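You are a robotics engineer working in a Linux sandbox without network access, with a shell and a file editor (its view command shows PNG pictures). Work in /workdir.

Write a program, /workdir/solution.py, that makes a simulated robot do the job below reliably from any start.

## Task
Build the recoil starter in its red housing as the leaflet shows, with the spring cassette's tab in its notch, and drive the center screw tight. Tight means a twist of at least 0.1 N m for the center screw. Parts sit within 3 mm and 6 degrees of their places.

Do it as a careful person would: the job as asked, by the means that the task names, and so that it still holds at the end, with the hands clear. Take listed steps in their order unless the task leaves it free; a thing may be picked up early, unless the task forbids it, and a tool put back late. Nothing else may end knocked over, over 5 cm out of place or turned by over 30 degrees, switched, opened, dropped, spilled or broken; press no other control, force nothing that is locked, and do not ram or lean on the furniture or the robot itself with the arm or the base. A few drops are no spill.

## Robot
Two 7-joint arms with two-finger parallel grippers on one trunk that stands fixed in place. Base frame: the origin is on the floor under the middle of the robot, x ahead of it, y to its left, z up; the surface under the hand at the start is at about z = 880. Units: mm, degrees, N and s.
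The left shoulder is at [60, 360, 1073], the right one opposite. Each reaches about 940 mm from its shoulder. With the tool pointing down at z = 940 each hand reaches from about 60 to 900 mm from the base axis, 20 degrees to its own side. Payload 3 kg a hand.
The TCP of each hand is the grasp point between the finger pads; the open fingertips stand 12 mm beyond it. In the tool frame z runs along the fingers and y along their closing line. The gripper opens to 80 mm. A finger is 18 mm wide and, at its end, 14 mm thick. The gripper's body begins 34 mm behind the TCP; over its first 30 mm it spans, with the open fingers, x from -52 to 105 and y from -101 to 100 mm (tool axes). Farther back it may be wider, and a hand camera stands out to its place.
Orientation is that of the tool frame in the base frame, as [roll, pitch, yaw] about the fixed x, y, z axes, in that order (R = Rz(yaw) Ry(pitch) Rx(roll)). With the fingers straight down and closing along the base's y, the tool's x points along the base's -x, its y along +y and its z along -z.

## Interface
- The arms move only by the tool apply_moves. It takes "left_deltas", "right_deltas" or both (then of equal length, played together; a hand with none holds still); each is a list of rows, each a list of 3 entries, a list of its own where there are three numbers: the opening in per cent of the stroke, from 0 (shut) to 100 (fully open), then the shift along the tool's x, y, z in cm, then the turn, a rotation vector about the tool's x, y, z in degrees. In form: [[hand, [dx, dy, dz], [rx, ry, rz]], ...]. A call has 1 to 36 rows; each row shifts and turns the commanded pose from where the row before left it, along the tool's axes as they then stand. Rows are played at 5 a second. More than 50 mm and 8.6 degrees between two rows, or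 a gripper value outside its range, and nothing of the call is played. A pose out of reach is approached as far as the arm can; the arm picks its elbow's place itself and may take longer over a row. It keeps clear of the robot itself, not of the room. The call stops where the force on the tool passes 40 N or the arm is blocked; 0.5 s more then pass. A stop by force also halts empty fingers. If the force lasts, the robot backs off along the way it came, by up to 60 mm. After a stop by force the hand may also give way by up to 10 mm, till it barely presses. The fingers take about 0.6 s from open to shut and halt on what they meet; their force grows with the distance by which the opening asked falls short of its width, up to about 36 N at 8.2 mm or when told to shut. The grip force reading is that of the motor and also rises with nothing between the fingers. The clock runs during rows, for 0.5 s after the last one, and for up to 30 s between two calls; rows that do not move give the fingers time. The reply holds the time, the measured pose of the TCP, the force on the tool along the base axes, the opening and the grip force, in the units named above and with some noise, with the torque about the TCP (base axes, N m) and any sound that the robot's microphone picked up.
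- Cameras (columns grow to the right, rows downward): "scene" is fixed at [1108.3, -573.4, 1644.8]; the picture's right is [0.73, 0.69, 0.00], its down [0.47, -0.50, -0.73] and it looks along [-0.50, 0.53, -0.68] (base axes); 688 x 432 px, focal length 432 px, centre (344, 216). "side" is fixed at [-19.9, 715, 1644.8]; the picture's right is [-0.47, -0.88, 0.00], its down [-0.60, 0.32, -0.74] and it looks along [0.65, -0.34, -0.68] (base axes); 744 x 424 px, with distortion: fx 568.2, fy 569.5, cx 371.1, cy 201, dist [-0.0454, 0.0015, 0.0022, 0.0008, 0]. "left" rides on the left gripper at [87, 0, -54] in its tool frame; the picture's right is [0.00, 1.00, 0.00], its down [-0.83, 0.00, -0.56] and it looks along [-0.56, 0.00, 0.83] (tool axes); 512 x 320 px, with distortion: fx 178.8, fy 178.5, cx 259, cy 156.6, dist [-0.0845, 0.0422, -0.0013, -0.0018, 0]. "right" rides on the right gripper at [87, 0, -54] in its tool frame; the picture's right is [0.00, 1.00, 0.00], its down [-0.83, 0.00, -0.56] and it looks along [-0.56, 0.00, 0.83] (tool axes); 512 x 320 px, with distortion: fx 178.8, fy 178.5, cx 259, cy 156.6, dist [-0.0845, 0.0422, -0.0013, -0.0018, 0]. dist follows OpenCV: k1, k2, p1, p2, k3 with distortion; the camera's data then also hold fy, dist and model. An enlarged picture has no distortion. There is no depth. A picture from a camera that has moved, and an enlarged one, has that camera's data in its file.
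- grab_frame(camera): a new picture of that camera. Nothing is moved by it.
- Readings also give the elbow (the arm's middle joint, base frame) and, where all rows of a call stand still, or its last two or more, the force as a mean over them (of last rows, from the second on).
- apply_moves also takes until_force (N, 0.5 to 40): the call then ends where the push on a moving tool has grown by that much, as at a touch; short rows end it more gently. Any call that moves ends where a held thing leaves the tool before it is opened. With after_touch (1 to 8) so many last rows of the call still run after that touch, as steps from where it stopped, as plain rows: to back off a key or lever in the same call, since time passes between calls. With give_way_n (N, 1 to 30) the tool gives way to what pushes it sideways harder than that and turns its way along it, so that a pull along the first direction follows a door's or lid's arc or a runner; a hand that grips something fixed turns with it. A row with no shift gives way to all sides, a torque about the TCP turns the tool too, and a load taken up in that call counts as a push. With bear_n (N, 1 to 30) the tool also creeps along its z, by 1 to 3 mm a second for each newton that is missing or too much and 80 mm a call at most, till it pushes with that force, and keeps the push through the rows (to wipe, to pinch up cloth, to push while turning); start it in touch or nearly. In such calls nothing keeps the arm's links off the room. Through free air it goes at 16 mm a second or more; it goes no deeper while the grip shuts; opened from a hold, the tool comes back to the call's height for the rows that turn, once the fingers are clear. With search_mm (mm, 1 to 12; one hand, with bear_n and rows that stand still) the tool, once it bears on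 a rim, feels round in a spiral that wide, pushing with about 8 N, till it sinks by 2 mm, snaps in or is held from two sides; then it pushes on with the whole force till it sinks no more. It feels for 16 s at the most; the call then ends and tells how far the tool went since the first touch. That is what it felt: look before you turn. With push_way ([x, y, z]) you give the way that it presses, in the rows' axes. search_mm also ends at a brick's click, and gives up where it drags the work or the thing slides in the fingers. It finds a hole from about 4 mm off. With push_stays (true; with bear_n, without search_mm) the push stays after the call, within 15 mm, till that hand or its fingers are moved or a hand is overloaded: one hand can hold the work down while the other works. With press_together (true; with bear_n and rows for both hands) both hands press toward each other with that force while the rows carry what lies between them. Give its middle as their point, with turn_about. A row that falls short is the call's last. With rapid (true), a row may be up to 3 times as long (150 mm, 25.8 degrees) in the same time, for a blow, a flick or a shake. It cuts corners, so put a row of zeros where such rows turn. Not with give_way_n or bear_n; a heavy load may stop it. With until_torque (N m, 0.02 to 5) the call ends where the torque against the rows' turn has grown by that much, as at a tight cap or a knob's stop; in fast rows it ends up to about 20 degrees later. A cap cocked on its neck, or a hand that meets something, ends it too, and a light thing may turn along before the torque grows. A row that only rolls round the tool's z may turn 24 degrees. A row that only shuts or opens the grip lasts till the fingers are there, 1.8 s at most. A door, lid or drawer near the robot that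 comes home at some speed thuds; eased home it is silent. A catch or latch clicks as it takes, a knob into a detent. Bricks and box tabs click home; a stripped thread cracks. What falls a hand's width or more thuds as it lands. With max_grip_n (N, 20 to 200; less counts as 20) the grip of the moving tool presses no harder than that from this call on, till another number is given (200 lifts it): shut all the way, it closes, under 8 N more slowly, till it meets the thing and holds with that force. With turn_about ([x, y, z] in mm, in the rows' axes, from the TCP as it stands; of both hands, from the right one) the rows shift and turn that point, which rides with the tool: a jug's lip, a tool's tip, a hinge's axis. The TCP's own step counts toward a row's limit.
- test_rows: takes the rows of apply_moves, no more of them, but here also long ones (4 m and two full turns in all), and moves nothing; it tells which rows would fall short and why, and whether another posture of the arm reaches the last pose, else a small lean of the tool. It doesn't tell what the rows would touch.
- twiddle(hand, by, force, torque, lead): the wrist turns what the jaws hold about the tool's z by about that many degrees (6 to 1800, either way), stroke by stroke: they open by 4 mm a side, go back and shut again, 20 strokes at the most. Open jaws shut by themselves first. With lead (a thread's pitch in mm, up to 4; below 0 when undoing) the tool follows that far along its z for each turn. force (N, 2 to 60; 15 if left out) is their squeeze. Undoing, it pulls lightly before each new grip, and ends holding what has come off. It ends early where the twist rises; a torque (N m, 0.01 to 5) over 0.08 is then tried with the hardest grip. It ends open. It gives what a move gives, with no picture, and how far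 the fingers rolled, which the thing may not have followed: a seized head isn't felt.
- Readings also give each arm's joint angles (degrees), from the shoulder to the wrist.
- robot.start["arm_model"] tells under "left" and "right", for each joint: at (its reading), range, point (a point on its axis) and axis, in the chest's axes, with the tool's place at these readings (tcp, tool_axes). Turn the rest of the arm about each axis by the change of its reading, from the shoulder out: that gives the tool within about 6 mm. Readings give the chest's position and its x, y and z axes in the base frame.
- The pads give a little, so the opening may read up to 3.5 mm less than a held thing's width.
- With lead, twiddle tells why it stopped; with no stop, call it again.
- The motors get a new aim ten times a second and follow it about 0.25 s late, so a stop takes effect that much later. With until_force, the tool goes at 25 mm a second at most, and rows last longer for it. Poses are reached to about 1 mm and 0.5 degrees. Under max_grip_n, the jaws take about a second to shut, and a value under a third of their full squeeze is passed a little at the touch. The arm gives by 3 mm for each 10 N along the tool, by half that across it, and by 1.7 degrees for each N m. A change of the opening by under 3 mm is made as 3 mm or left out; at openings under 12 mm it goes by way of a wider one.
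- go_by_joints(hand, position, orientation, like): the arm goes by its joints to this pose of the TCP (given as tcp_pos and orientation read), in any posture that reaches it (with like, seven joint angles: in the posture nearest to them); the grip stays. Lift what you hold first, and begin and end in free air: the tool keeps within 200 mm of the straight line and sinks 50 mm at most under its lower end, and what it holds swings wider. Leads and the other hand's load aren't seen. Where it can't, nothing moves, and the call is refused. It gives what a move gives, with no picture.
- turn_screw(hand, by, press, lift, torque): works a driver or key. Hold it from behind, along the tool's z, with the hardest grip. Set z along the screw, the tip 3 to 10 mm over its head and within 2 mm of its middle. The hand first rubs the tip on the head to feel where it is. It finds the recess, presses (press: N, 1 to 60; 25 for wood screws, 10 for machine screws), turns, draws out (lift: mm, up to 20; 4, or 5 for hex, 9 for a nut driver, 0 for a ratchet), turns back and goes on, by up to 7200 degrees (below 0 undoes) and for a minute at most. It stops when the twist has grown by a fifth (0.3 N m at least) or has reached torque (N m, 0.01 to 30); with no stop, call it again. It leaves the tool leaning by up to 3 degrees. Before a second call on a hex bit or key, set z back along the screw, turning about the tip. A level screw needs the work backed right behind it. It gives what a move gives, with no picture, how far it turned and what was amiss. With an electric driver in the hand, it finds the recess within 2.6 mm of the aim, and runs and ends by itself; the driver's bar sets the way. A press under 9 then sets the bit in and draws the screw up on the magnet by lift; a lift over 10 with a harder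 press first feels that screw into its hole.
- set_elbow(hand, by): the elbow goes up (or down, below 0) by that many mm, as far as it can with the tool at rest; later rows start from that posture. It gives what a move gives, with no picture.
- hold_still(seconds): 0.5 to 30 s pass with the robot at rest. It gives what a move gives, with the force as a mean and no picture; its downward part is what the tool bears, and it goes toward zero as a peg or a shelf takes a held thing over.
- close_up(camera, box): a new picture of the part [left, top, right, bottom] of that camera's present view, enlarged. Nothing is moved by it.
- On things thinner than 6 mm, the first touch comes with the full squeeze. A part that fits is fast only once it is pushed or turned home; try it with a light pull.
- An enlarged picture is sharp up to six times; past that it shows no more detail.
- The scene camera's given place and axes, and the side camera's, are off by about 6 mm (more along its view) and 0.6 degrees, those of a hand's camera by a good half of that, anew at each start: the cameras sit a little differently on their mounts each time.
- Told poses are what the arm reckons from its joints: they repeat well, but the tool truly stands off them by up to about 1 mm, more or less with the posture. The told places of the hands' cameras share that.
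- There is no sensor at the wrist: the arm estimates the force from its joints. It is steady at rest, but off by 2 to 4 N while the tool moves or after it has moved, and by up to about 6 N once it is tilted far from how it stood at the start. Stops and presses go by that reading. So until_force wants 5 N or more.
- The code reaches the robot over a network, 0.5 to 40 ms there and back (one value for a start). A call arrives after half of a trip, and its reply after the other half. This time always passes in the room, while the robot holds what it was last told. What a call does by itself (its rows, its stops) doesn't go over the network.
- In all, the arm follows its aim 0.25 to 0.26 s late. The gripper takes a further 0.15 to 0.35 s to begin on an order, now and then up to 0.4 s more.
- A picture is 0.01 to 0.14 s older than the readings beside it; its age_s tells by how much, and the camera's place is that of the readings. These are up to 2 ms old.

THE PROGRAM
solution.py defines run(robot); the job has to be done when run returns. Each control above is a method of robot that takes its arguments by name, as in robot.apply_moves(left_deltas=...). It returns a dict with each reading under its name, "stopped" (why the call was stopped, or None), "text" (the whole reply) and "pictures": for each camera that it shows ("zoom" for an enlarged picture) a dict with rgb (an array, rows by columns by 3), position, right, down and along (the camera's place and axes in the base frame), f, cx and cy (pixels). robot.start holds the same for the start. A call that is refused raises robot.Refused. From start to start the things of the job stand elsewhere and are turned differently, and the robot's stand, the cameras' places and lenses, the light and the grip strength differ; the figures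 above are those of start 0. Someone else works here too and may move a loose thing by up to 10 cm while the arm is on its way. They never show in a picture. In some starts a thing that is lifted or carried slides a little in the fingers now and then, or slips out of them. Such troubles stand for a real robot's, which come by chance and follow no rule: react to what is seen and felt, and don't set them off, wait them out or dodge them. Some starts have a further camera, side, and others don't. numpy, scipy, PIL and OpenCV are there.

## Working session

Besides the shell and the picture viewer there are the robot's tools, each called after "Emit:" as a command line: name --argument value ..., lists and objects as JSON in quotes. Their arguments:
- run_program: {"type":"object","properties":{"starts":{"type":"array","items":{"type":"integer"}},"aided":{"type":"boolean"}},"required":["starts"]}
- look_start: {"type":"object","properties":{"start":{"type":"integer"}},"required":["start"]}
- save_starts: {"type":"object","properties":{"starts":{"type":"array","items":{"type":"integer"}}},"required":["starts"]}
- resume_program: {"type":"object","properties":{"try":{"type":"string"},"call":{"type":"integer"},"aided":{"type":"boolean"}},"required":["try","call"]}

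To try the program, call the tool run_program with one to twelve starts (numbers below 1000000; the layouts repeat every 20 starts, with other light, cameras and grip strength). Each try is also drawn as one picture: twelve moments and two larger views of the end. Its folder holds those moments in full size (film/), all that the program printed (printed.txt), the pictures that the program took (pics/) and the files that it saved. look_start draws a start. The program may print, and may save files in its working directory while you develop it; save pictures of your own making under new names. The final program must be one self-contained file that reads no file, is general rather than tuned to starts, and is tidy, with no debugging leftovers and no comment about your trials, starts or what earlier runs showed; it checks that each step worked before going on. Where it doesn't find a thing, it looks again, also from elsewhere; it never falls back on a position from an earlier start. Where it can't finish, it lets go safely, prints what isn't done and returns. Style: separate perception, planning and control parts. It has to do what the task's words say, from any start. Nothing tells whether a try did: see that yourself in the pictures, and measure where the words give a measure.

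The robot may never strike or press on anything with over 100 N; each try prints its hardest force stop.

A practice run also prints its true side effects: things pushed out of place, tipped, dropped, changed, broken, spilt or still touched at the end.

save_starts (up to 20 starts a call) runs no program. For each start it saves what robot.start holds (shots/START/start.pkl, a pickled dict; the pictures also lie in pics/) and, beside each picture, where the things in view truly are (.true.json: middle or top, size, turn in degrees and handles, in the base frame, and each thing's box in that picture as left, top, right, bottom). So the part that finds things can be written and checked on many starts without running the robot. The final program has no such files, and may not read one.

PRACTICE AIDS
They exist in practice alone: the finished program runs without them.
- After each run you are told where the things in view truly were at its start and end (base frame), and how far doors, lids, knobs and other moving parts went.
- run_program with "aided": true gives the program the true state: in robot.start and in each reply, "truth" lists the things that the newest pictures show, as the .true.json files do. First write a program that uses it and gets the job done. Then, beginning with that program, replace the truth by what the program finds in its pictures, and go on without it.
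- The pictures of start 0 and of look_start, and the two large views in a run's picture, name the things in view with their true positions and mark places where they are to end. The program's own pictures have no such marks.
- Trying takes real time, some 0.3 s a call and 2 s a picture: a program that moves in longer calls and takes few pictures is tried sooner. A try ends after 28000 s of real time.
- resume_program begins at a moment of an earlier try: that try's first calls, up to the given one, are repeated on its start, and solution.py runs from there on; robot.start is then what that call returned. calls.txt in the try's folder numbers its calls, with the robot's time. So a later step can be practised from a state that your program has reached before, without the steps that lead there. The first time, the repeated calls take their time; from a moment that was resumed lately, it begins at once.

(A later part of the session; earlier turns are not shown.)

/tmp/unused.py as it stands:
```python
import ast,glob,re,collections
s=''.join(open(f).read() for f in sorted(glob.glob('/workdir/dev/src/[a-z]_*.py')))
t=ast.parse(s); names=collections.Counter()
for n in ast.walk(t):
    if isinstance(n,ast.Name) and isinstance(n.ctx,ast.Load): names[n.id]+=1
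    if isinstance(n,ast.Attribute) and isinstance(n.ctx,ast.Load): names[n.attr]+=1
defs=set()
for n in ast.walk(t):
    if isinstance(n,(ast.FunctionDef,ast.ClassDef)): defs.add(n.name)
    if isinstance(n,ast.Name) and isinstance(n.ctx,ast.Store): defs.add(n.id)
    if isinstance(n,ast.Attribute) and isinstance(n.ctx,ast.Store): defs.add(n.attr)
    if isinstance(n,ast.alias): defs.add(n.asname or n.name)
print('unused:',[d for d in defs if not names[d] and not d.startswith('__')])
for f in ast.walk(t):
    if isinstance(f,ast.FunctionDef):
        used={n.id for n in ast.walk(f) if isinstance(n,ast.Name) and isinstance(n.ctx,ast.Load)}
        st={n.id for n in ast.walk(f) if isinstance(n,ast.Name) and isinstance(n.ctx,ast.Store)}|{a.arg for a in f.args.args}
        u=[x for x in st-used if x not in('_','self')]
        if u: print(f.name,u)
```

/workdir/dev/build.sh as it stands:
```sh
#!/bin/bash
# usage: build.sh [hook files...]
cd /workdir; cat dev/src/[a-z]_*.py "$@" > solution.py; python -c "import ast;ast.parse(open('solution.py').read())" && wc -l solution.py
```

Emit:
run_program --starts '[133,134,130,136,137,138]' --aided true

```text
start 133: the program ran to its end; ended at 894 s after 537 calls; force stops 0; side effects: none; picture: runs/059_start133/film.png
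truly, at the start (base frame, mm): spring cassette middle [785.0, 268.0, 894.0], turned -35.0 degrees; rope reel middle [768.0, 162.0, 902.0], turned -70.0 degrees; starter pawl middle [772.0, -172.0, 902.0], turned -90.0 degrees; starter pawl middle [772.0, -220.0, 902.0], turned -90.0 degrees; friction collar middle [838.0, -210.0, 894.0], turned -90.0 degrees; friction plate middle [840.0, -300.0, 894.0], turned -90.0 degrees; center screw middle [768.0, -270.0, 902.0], turned -90.0 degrees; cross screwdriver middle [694.0, -248.0, 904.0], turned -90.0 degrees; starter leaflet middle [688.0, 592.0, 1013.0], turned -67.0 degrees; starter housing middle [777.0, -1.0, 915.0], turned -90.0 degrees; starter job board middle [768.0, -20.0, 903.0], turned -90.0 degrees; tire inflator pressure dial middle [922.0, 5.0, 940.0], turned to 0.0 degrees (shut 0.0, open 120.0)
truly, at the end (base frame, mm): spring cassette middle [764.0, -20.0, 899.0], turned -91.0 degrees; rope reel middle [769.0, -20.0, 917.0], turned -93.0 degrees; starter pawl middle [768.0, 0.0, 927.0], turned 88.0 degrees; starter pawl middle [770.0, -38.0, 927.0], turned -91.0 degrees; friction collar middle [769.0, -20.0, 932.0], turned -122.0 degrees; friction plate middle [768.0, -20.0, 943.0], turned -92.0 degrees; center screw middle [768.0, -20.0, 943.0], turned -158.0 degrees; cross screwdriver middle [698.0, -247.0, 904.0], turned -89.0 degrees; starter leaflet middle [688.0, 592.0, 1013.0], turned -67.0 degrees; maple block middle [770.0, -590.0, 915.0], turned 100.0 degrees; starter job board middle [768.0, -20.0, 903.0], turned -90.0 degrees; starter housing middle [777.0, -1.0, 915.0], turned -90.0 degrees
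truly, parts that move: tire inflator pressure dial turns from 0 (shut) to 120 (open) degrees: 0 at the start, 0 to 0 on the way, 0 at the end; measuring drawer slides from 0 (shut) to 352 (open) mm: 0 at the start, 0 to 0 on the way, 0 at the end; spanners drawer slides from 0 (shut) to 352 (open) mm: 0 at the start, 0 to 0 on the way, 0 at the end; tire inflator start button slides from 0 (shut) to 4 (open) mm: -0 at the start, -0 to -0 on the way, -0 at the end; locks drawer slides from 0 (shut) to 352 (open) mm: 0 at the start, 0 to 0 on the way, 0 at the end
[536 890s] built

start 134: the program ran to its end; ended at 980 s after 596 calls; force stops 0; side effects: none; picture: runs/059_start134/film.png
truly, at the start (base frame, mm): spring cassette middle [785.0, 268.0, 894.0], turned -35.0 degrees; rope reel middle [768.0, 162.0, 902.0], turned -70.0 degrees; starter pawl middle [772.0, -172.0, 902.0], turned -90.0 degrees; starter pawl middle [772.0, -220.0, 902.0], turned -90.0 degrees; friction collar middle [838.0, -210.0, 894.0], turned -90.0 degrees; friction plate middle [840.0, -300.0, 894.0], turned -90.0 degrees; cross screwdriver middle [694.0, -248.0, 904.0], turned -90.0 degrees; starter housing middle [777.0, -1.0, 915.0], turned -90.0 degrees; starter job board middle [768.0, -20.0, 903.0], turned -90.0 degrees; maple block middle [770.0, -590.0, 915.0], turned 100.0 degrees; tire inflator pressure dial middle [922.0, 5.0, 940.0], turned to 0.0 degrees (shut 0.0, open 120.0)
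truly, at the end (base frame, mm): spring cassette middle [763.0, -20.0, 899.0], turned -90.0 degrees; rope reel middle [768.0, -20.0, 917.0], turned -90.0 degrees; starter pawl middle [765.0, -2.0, 927.0], turned 90.0 degrees; starter pawl middle [770.0, -40.0, 927.0], turned -92.0 degrees; friction collar middle [768.0, -20.0, 932.0], turned -119.0 degrees; friction plate middle [768.0, -20.0, 943.0], turned -62.0 degrees; cross screwdriver middle [693.0, -246.0, 897.0], turned -90.0 degrees; starter leaflet middle [680.0, 594.0, 1013.0], turned -77.0 degrees; maple block middle [770.0, -590.0, 915.0], turned 100.0 degrees; starter job board middle [768.0, -20.0, 903.0], turned -90.0 degrees; starter housing middle [777.0, -1.0, 915.0], turned -90.0 degrees
truly, parts that move: tire inflator pressure dial turns from 0 (shut) to 120 (open) degrees: 0 at the start, 0 to 0 on the way, 0 at the end; measuring drawer slides from 0 (shut) to 352 (open) mm: 0 at the start, 0 to 0 on the way, 0 at the end; tire inflator start button slides from 0 (shut) to 4 (open) mm: -0 at the start, -0 to -0 on the way, -0 at the end; locks drawer slides from 0 (shut) to 352 (open) mm: 0 at the start, 0 to 0 on the way, 0 at the end
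[248 350s] Trying again: the friction plate slipped out of the fingers.
[595 976s] built

start 130: the program ran to its end; ended at 928 s after 558 calls; force stops 0; side effects: none; picture: runs/059_start130/film.png
truly, at the start (base frame, mm): spring cassette middle [785.0, 268.0, 894.0], turned -35.0 degrees; rope reel middle [768.0, 162.0, 902.0], turned -70.0 degrees; starter pawl middle [772.0, -172.0, 902.0], turned -90.0 degrees; starter pawl middle [772.0, -220.0, 902.0], turned -90.0 degrees; friction collar middle [838.0, -210.0, 894.0], turned -90.0 degrees; friction plate middle [840.0, -300.0, 894.0], turned -90.0 degrees; cross screwdriver middle [694.0, -248.0, 904.0], turned -90.0 degrees; starter housing middle [777.0, -1.0, 915.0], turned -90.0 degrees; starter job board middle [768.0, -20.0, 903.0], turned -90.0 degrees; tire inflator pressure dial middle [922.0, 5.0, 940.0], turned to 0.0 degrees (shut 0.0, open 120.0); maple block middle [770.0, -590.0, 915.0], turned 100.0 degrees; tire inflator start button middle [929.0, -50.0, 928.0], slid to -0.0 (shut 0.0, open 4.0); ball pressurizer cap middle [1100.0, 220.0, 1107.0], turned 90.0 degrees; tire inflator hose middle [991.0, -254.0, 942.0]; tire inflator air chuck middle [990.0, -130.0, 1022.0], turned -90.0 degrees
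truly, at the end (base frame, mm): spring cassette middle [763.0, -20.0, 899.0], turned -91.0 degrees; rope reel middle [768.0, -19.0, 917.0], turned -91.0 degrees; starter pawl middle [766.0, 0.0, 927.0], turned 89.0 degrees; starter pawl middle [770.0, -38.0, 927.0], turned -91.0 degrees; friction collar middle [768.0, -19.0, 932.0], turned -121.0 degrees; friction plate middle [768.0, -19.0, 943.0], turned -92.0 degrees; cross screwdriver middle [689.0, -247.0, 904.0], turned -94.0 degrees; starter leaflet middle [673.0, 630.0, 1013.0], turned -63.0 degrees; maple block middle [770.0, -590.0, 915.0], turned 100.0 degrees; starter job board middle [768.0, -20.0, 903.0], turned -90.0 degrees; starter housing middle [777.0, -1.0, 915.0], turned -90.0 degrees
truly, parts that move: tire inflator pressure dial turns from 0 (shut) to 120 (open) degrees: 0 at the start, 0 to 0 on the way, 0 at the end; tire inflator start button slides from 0 (shut) to 4 (open) mm: -0 at the start, -0 to -0 on the way, -0 at the end; measuring drawer slides from 0 (shut) to 352 (open) mm: 0 at the start, 0 to 0 on the way, 0 at the end; spanners drawer slides from 0 (shut) to 352 (open) mm: 0 at the start, 0 to 0 on the way, 0 at the end; locks drawer slides from 0 (shut) to 352 (open) mm: 0 at the start, 0 to 0 on the way, 0 at the end; bronze bushing slides from 0 (shut) to 17 (open) mm: 0 at the start, 0 to 0 on the way, 0 at the end
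[387 673s] Trying again: the fingers did not get a hold on the screwdriver.
[557 924s] built

start 136: the program ran to its end; ended at 1058 s after 641 calls; force stops 0; side effects: none; picture: runs/059_start136/film.png
truly, at the start (base frame, mm): spring cassette middle [785.0, 268.0, 894.0], turned -35.0 degrees; rope reel middle [768.0, 162.0, 902.0], turned -70.0 degrees; starter pawl middle [772.0, -172.0, 902.0], turned -90.0 degrees; starter pawl middle [772.0, -220.0, 902.0], turned -90.0 degrees; friction collar middle [838.0, -210.0, 894.0], turned -90.0 degrees; friction plate middle [840.0, -300.0, 894.0], turned -90.0 degrees; center screw middle [768.0, -270.0, 902.0], turned -90.0 degrees; cross screwdriver middle [694.0, -248.0, 904.0], turned -90.0 degrees; starter housing middle [777.0, -1.0, 915.0], turned -90.0 degrees
truly, at the end (base frame, mm): spring cassette middle [764.0, -20.0, 899.0], turned -90.0 degrees; rope reel middle [768.0, -20.0, 917.0], turned -93.0 degrees; starter pawl middle [767.0, -1.0, 927.0], turned 87.0 degrees; starter pawl middle [770.0, -39.0, 927.0], turned -92.0 degrees; friction collar middle [768.0, -20.0, 932.0], turned -122.0 degrees; friction plate middle [768.0, -20.0, 943.0], turned -90.0 degrees; cross screwdriver middle [694.0, -245.0, 897.0], turned -90.0 degrees; starter leaflet middle [662.0, 635.0, 1013.0], turned -70.0 degrees; maple block middle [770.0, -590.0, 915.0], turned 100.0 degrees; starter job board middle [768.0, -20.0, 903.0], turned -90.0 degrees; starter housing middle [777.0, -1.0, 915.0], turned -90.0 degrees
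truly, parts that move: measuring drawer slides from 0 (shut) to 352 (open) mm: 0 at the start, 0 to 0 on the way, 0 at the end; spanners drawer slides from 0 (shut) to 352 (open) mm: 0 at the start, 0 to 0 on the way, 0 at the end; tire inflator pressure dial turns from 0 (shut) to 120 (open) degrees: 0 at the start, 0 to 0 on the way, 0 at the end; tire inflator start button slides from 0 (shut) to 4 (open) mm: -0 at the start, -0 to -0 on the way, -0 at the end; locks drawer slides from 0 (shut) to 352 (open) mm: 0 at the start, 0 to 0 on the way, 0 at the end
[264 370s] Trying again: the friction plate slipped out of the fingers.
[520 863s] Trying again: the screwdriver slipped out of the fingers.
[640 1054s] built

start 137: the program ran to its end; ended at 899 s after 538 calls; force stops 0; side effects: none; picture: runs/059_start137/film.png
truly, at the start (base frame, mm): spring cassette middle [785.0, 268.0, 894.0], turned -35.0 degrees; rope reel middle [768.0, 162.0, 902.0], turned -70.0 degrees; starter pawl middle [772.0, -172.0, 902.0], turned -90.0 degrees; starter pawl middle [772.0, -220.0, 902.0], turned -90.0 degrees; friction collar middle [838.0, -210.0, 894.0], turned -90.0 degrees; friction plate middle [840.0, -300.0, 894.0], turned -90.0 degrees; center screw middle [768.0, -270.0, 902.0], turned -90.0 degrees; cross screwdriver middle [694.0, -248.0, 904.0], turned -90.0 degrees; starter housing middle [777.0, -1.0, 915.0], turned -90.0 degrees; starter job board middle [768.0, -20.0, 903.0], turned -90.0 degrees
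truly, at the end (base frame, mm): spring cassette middle [763.0, -21.0, 899.0], turned -91.0 degrees; rope reel middle [769.0, -19.0, 917.0], turned -92.0 degrees; starter pawl middle [767.0, 0.0, 927.0], turned 90.0 degrees; starter pawl middle [770.0, -38.0, 927.0], turned -91.0 degrees; friction collar middle [769.0, -20.0, 932.0], turned 0.0 degrees; friction plate middle [768.0, -20.0, 943.0], turned -93.0 degrees; center screw middle [769.0, -20.0, 943.0], turned -157.0 degrees; cross screwdriver middle [693.0, -243.0, 904.0], turned -93.0 degrees; starter leaflet middle [662.0, 607.0, 1013.0], turned -55.0 degrees; maple block middle [770.0, -590.0, 915.0], turned 100.0 degrees; starter job board middle [768.0, -20.0, 903.0], turned -90.0 degrees; starter housing middle [777.0, -1.0, 915.0], turned -90.0 degrees
truly, parts that move: measuring drawer slides from 0 (shut) to 352 (open) mm: 0 at the start, 0 to 0 on the way, 0 at the end; spanners drawer slides from 0 (shut) to 352 (open) mm: 0 at the start, 0 to 0 on the way, 0 at the end; tire inflator pressure dial turns from 0 (shut) to 120 (open) degrees: 0 at the start, 0 to 0 on the way, 0 at the end; tire inflator start button slides from 0 (shut) to 4 (open) mm: -0 at the start, -0 to -0 on the way, -0 at the end; locks drawer slides from 0 (shut) to 352 (open) mm: 0 at the start, 0 to 0 on the way, 0 at the end
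[537 895s] built

start 138: the program ran to its end; ended at 1539 s after 994 calls; force stops 0; side effects: none; picture: runs/059_start138/film.png
truly, at the start (base frame, mm): spring cassette middle [785.0, 268.0, 894.0], turned -35.0 degrees; rope reel middle [768.0, 162.0, 902.0], turned -70.0 degrees; starter pawl middle [772.0, -172.0, 902.0], turned -90.0 degrees; starter pawl middle [772.0, -220.0, 902.0], turned -90.0 degrees; friction collar middle [838.0, -210.0, 894.0], turned -90.0 degrees; friction plate middle [840.0, -300.0, 894.0], turned -90.0 degrees; center screw middle [768.0, -270.0, 902.0], turned -90.0 degrees; starter housing middle [777.0, -1.0, 915.0], turned -90.0 degrees; starter job board middle [768.0, -20.0, 903.0], turned -90.0 degrees; tire inflator pressure dial middle [922.0, 5.0, 940.0], turned to 0.0 degrees (shut 0.0, open 120.0); cross screwdriver middle [694.0, -248.0, 904.0], turned -90.0 degrees; tire inflator start button middle [929.0, -50.0, 928.0], slid to -0.0 (shut 0.0, open 4.0); tire inflator middle [988.0, -50.0, 961.0], turned -90.0 degrees
truly, at the end (base frame, mm): spring cassette middle [764.0, -21.0, 899.0], turned -90.0 degrees; rope reel middle [768.0, -20.0, 917.0], turned -91.0 degrees; starter pawl middle [766.0, -2.0, 927.0], turned 93.0 degrees; starter pawl middle [770.0, -39.0, 927.0], turned -91.0 degrees; friction collar middle [768.0, -20.0, 932.0], turned 145.0 degrees; friction plate middle [768.0, -20.0, 943.0], turned -91.0 degrees; center screw middle [768.0, -20.0, 943.0], turned -129.0 degrees; cross screwdriver middle [694.0, -243.0, 904.0], turned -94.0 degrees; starter leaflet middle [672.0, 592.0, 1013.0], turned -56.0 degrees; maple block middle [770.0, -590.0,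 915.0], turned 100.0 degrees; starter job board middle [768.0, -20.0, 903.0], turned -90.0 degrees; starter housing middle [777.0, -1.0, 915.0], turned -90.0 degrees
truly, parts that move: tire inflator pressure dial turns from 0 (shut) to 120 (open) degrees: 0 at the start, 0 to 0 on the way, 0 at the end; tire inflator start button slides from 0 (shut) to 4 (open) mm: -0 at the start, -0 to -0 on the way, -0 at the end; measuring drawer slides from 0 (shut) to 352 (open) mm: 0 at the start, 0 to 0 on the way, 0 at the end; spanners drawer slides from 0 (shut) to 352 (open) mm: 0 at the start, 0 to 0 on the way, 0 at the end; locks drawer slides from 0 (shut) to 352 (open) mm: 0 at the start, 0 to 0 on the way, 0 at the end
[79 109s] Trying again: the spring cassette slipped out of the fingers.
[208 296s] Trying again: the right hand met something.
[302 427s] Trying again: the pawl slipped out of the fingers.
[336 476s] Trying again: the pawl has fallen in beside the reel.
[421 595s] Trying again: the fingers did not get a hold on the pawl.
[573 816s] Trying again: the pawl slipped out of the fingers.
[993 1535s] built
```

```bash
cd /workdir; for s in 133 134 130 136 137 138; do echo == $s; grep -E "DROPPED|PRINT|TAKEN screwdriver" runs/059_start$s/events.txt | cut -c1-150; done
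```

```text
== 133
[368 636s] TAKEN screwdriver right [ 21.  38.   5.  86. -37.  77. -50.] tilt 87.0
[373 644s] DROPPED screwdriver [([750.0, -50.0, 990.0], -86.0, 63)]
[373 644s] PRINT Trying again: (dropped on purpose).
[420 722s] TAKEN screwdriver right [ 25.  39.   2.  63.  -3.  72. -53.] tilt 23.0
[425 728s] DROPPED screwdriver [([690.0, -59.0, 921.0], -38.0, 23)]
[425 728s] PRINT Trying again: (dropped on purpose).
[450 760s] TAKEN screwdriver right [ 41.  31. -11.  98.   4.  51.  66.] tilt 103.0
[477 801s] TAKEN screwdriver right [ 26.  37.  -3.  88. -30.  72. -54.] tilt 83.0
[536 890s] PRINT built
== 134
[248 350s] PRINT Trying again: the friction plate slipped out of the fingers.
[415 717s] TAKEN screwdriver right [ 21.  38.   5.  87. -37.  77. -49.] tilt 87.0
[420 724s] DROPPED screwdriver [([703.0, -45.0, 927.0], -110.0, 123)]
[420 724s] PRINT Trying again: (dropped on purpose).
[440 752s] TAKEN screwdriver right [ 27.  43.   8.  74. -23.  59. -26.] tilt 84.0
[470 792s] TAKEN screwdriver right [ 20.  38.   5.  86. -37.  77. -49.] tilt 87.0
[475 800s] DROPPED screwdriver [([597.0, -99.0, 890.0], -28.0, 157)]
[475 800s] PRINT Trying again: (dropped on purpose).
[499 833s] TAKEN screwdriver right [ 26.  13.  12. 130. -68.  42. -58.] tilt 89.0
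[574 947s] TAKEN screwdriver right [ 72.  20. -42. 124.  21.  44.  47.] tilt 89.0
[595 976s] PRINT built
== 130
[387 673s] PRINT Trying again: the fingers did not get a hold on the screwdriver.
[411 705s] TAKEN screwdriver right [ 20.  38.   6.  86. -37.  78. -49.] tilt 87.0
[416 712s] DROPPED screwdriver [([741.0, -68.0, 933.0], -58.0, 3)]
[416 712s] PRINT Trying again: (dropped on purpose).
[438 743s] TAKEN screwdriver right [ 28.  42.  10.  75. -39.  71. -71.] tilt 80.0
[443 750s] DROPPED screwdriver [([633.0, -47.0, 897.0], -65.0, 65)]
[443 750s] PRINT Trying again: (dropped on purpose).
[465 782s] TAKEN screwdriver right [ 31.  37.  15.  91. -46.  73. -51.] tilt 87.0
[537 896s] TAKEN screwdriver right [ 49.  30. -17. 100.  15.  51. -93.] tilt 87.0
[557 924s] PRINT built
== 136
[264 370s] PRINT Trying again: the friction plate slipped out of the fingers.
[431 729s] TAKEN screwdriver right [ 21.  38.   5.  86. -37.  78. -49.] tilt 87.0
[436 737s] DROPPED screwdriver [([681.0, -48.0, 918.0], -34.0, 49)]
[436 737s] PRINT Trying again: (dropped on purpose).
[458 767s] TAKEN screwdriver right [ 34.  28.  -1. 103. -15.  45.  80.] tilt 102.0
[485 807s] TAKEN screwdriver right [ 19.  37.   7.  86. -38.  79. -48.] tilt 87.0
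[490 812s] DROPPED screwdriver [([699.0, -172.0, 904.0], -86.0, 67)]
[490 812s] PRINT Trying again: (dropped on purpose).
[516 854s] TAKEN screwdriver right [18. 30. -2. 99.  6. 51. 87.] tilt 84.0
[520 863s] PRINT Trying again: the screwdriver slipped out of the fingers.
[543 898s] TAKEN screwdriver right [ 20.   9.  15. 137. -92.  16. -70.] tilt 87.0
[618 1022s] TAKEN screwdriver right [ 15.  15.  23. 125.  -7.  44.  30.] tilt 88.0
[640 1054s] PRINT built
== 137
[394 679s] TAKEN screwdriver right [ 21.  38.   5.  86. -36.  78. -50.] tilt 87.0
[399 686s] DROPPED screwdriver [([715.0, -62.0, 929.0], -92.0, 111)]
[399 686s] PRINT Trying again: (dropped on purpose).
[424 718s] TAKEN screwdriver right [ 37.  57.   2.  50. -38.  89. -40.] tilt 86.0
[429 726s] DROPPED screwdriver [([752.0, 61.0, 927.0], -108.0, 21)]
[429 726s] PRINT Trying again: (dropped on purpose).
[457 773s] TAKEN screwdriver right [ 36.  70.   8.  33. -37.  66. -28.] tilt 104.0
[480 808s] TAKEN screwdriver right [ 14.  41.  15.  82. -41.  83. -45.] tilt 87.0
[537 895s] PRINT built
== 138
[79 109s] PRINT Trying again: the spring cassette slipped out of the fingers.
[208 296s] PRINT Trying again: the right hand met something.
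[302 427s] PRINT Trying again: the pawl slipped out of the fingers.
[336 476s] PRINT Trying again: the pawl has fallen in beside the reel.
[421 595s] PRINT Trying again: the fingers did not get a hold on the pawl.
[573 816s] PRINT Trying again: the pawl slipped out of the fingers.
[846 1321s] TAKEN screwdriver right [ 21.  38.   5.  85. -36.  78. -50.] tilt 87.0
[851 1328s] DROPPED screwdriver [([706.0, -48.0, 927.0], -94.0, 124)]
[851 1328s] PRINT Trying again: (dropped on purpose).
[872 1356s] TAKEN screwdriver right [ 38.  59.   2.  47. -34.  90. -37.] tilt 83.0
[877 1363s] DROPPED screwdriver [([762.0, 34.0, 938.0], -109.0, 102)]
[877 1363s] PRINT Trying again: (dropped on purpose).
[906 1411s] TAKEN screwdriver right [ 32.  60.   8.  49. -35.  55. -27.] tilt 99.0
[936 1451s] TAKEN screwdriver right [ 13.  38.  15.  85. -40.  79. -47.] tilt 85.0
[993 1535s] PRINT built
```

```bash
cd /workdir; rm -rf dev/src_v11; cp -r dev/src dev/src_v11; dev/build.sh; python /tmp/unused.py; python -m pyflakes solution.py 2>&1 | head; head -30 solution.py; md5sum solution.py
```

```text
2450 solution.py
unused: ['_']
red ['yellowness', 'lightness']
green ['lightness']
yellow ['lightness']
grey ['lightness']
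mirroring ['lightness']
steel ['lightness']
inset ['xy']
python3.13: No module named pyflakes
"""Builds the recoil starter in its housing and drives the center screw tight.

The file has five parts: geometry, the models of the parts and of the hand,
perception, planning and control.  Units are mm, degrees, N and N m; a pose is
a 4 x 4 matrix, in the base frame unless its name says otherwise.
"""
import itertools
from contextlib import suppress
from dataclasses import dataclass, field, replace
from functools import cache, partial, reduce

import cv2
import numpy as np
from scipy.spatial.transform import Rotation

# ---------------------------------------------------------------------------
# Geometry
# ---------------------------------------------------------------------------

X, Y, UP = np.eye(3)
inverse = np.linalg.inv


def length(vectors):
    return np.sqrt(np.einsum('...i,...i', vectors, vectors))


def unit(vectors):
    return vectors / (length(vectors)[..., None] + 1e-12)

bf6feebde1b9902caecf1ad432f0fd2d  solution.py
```

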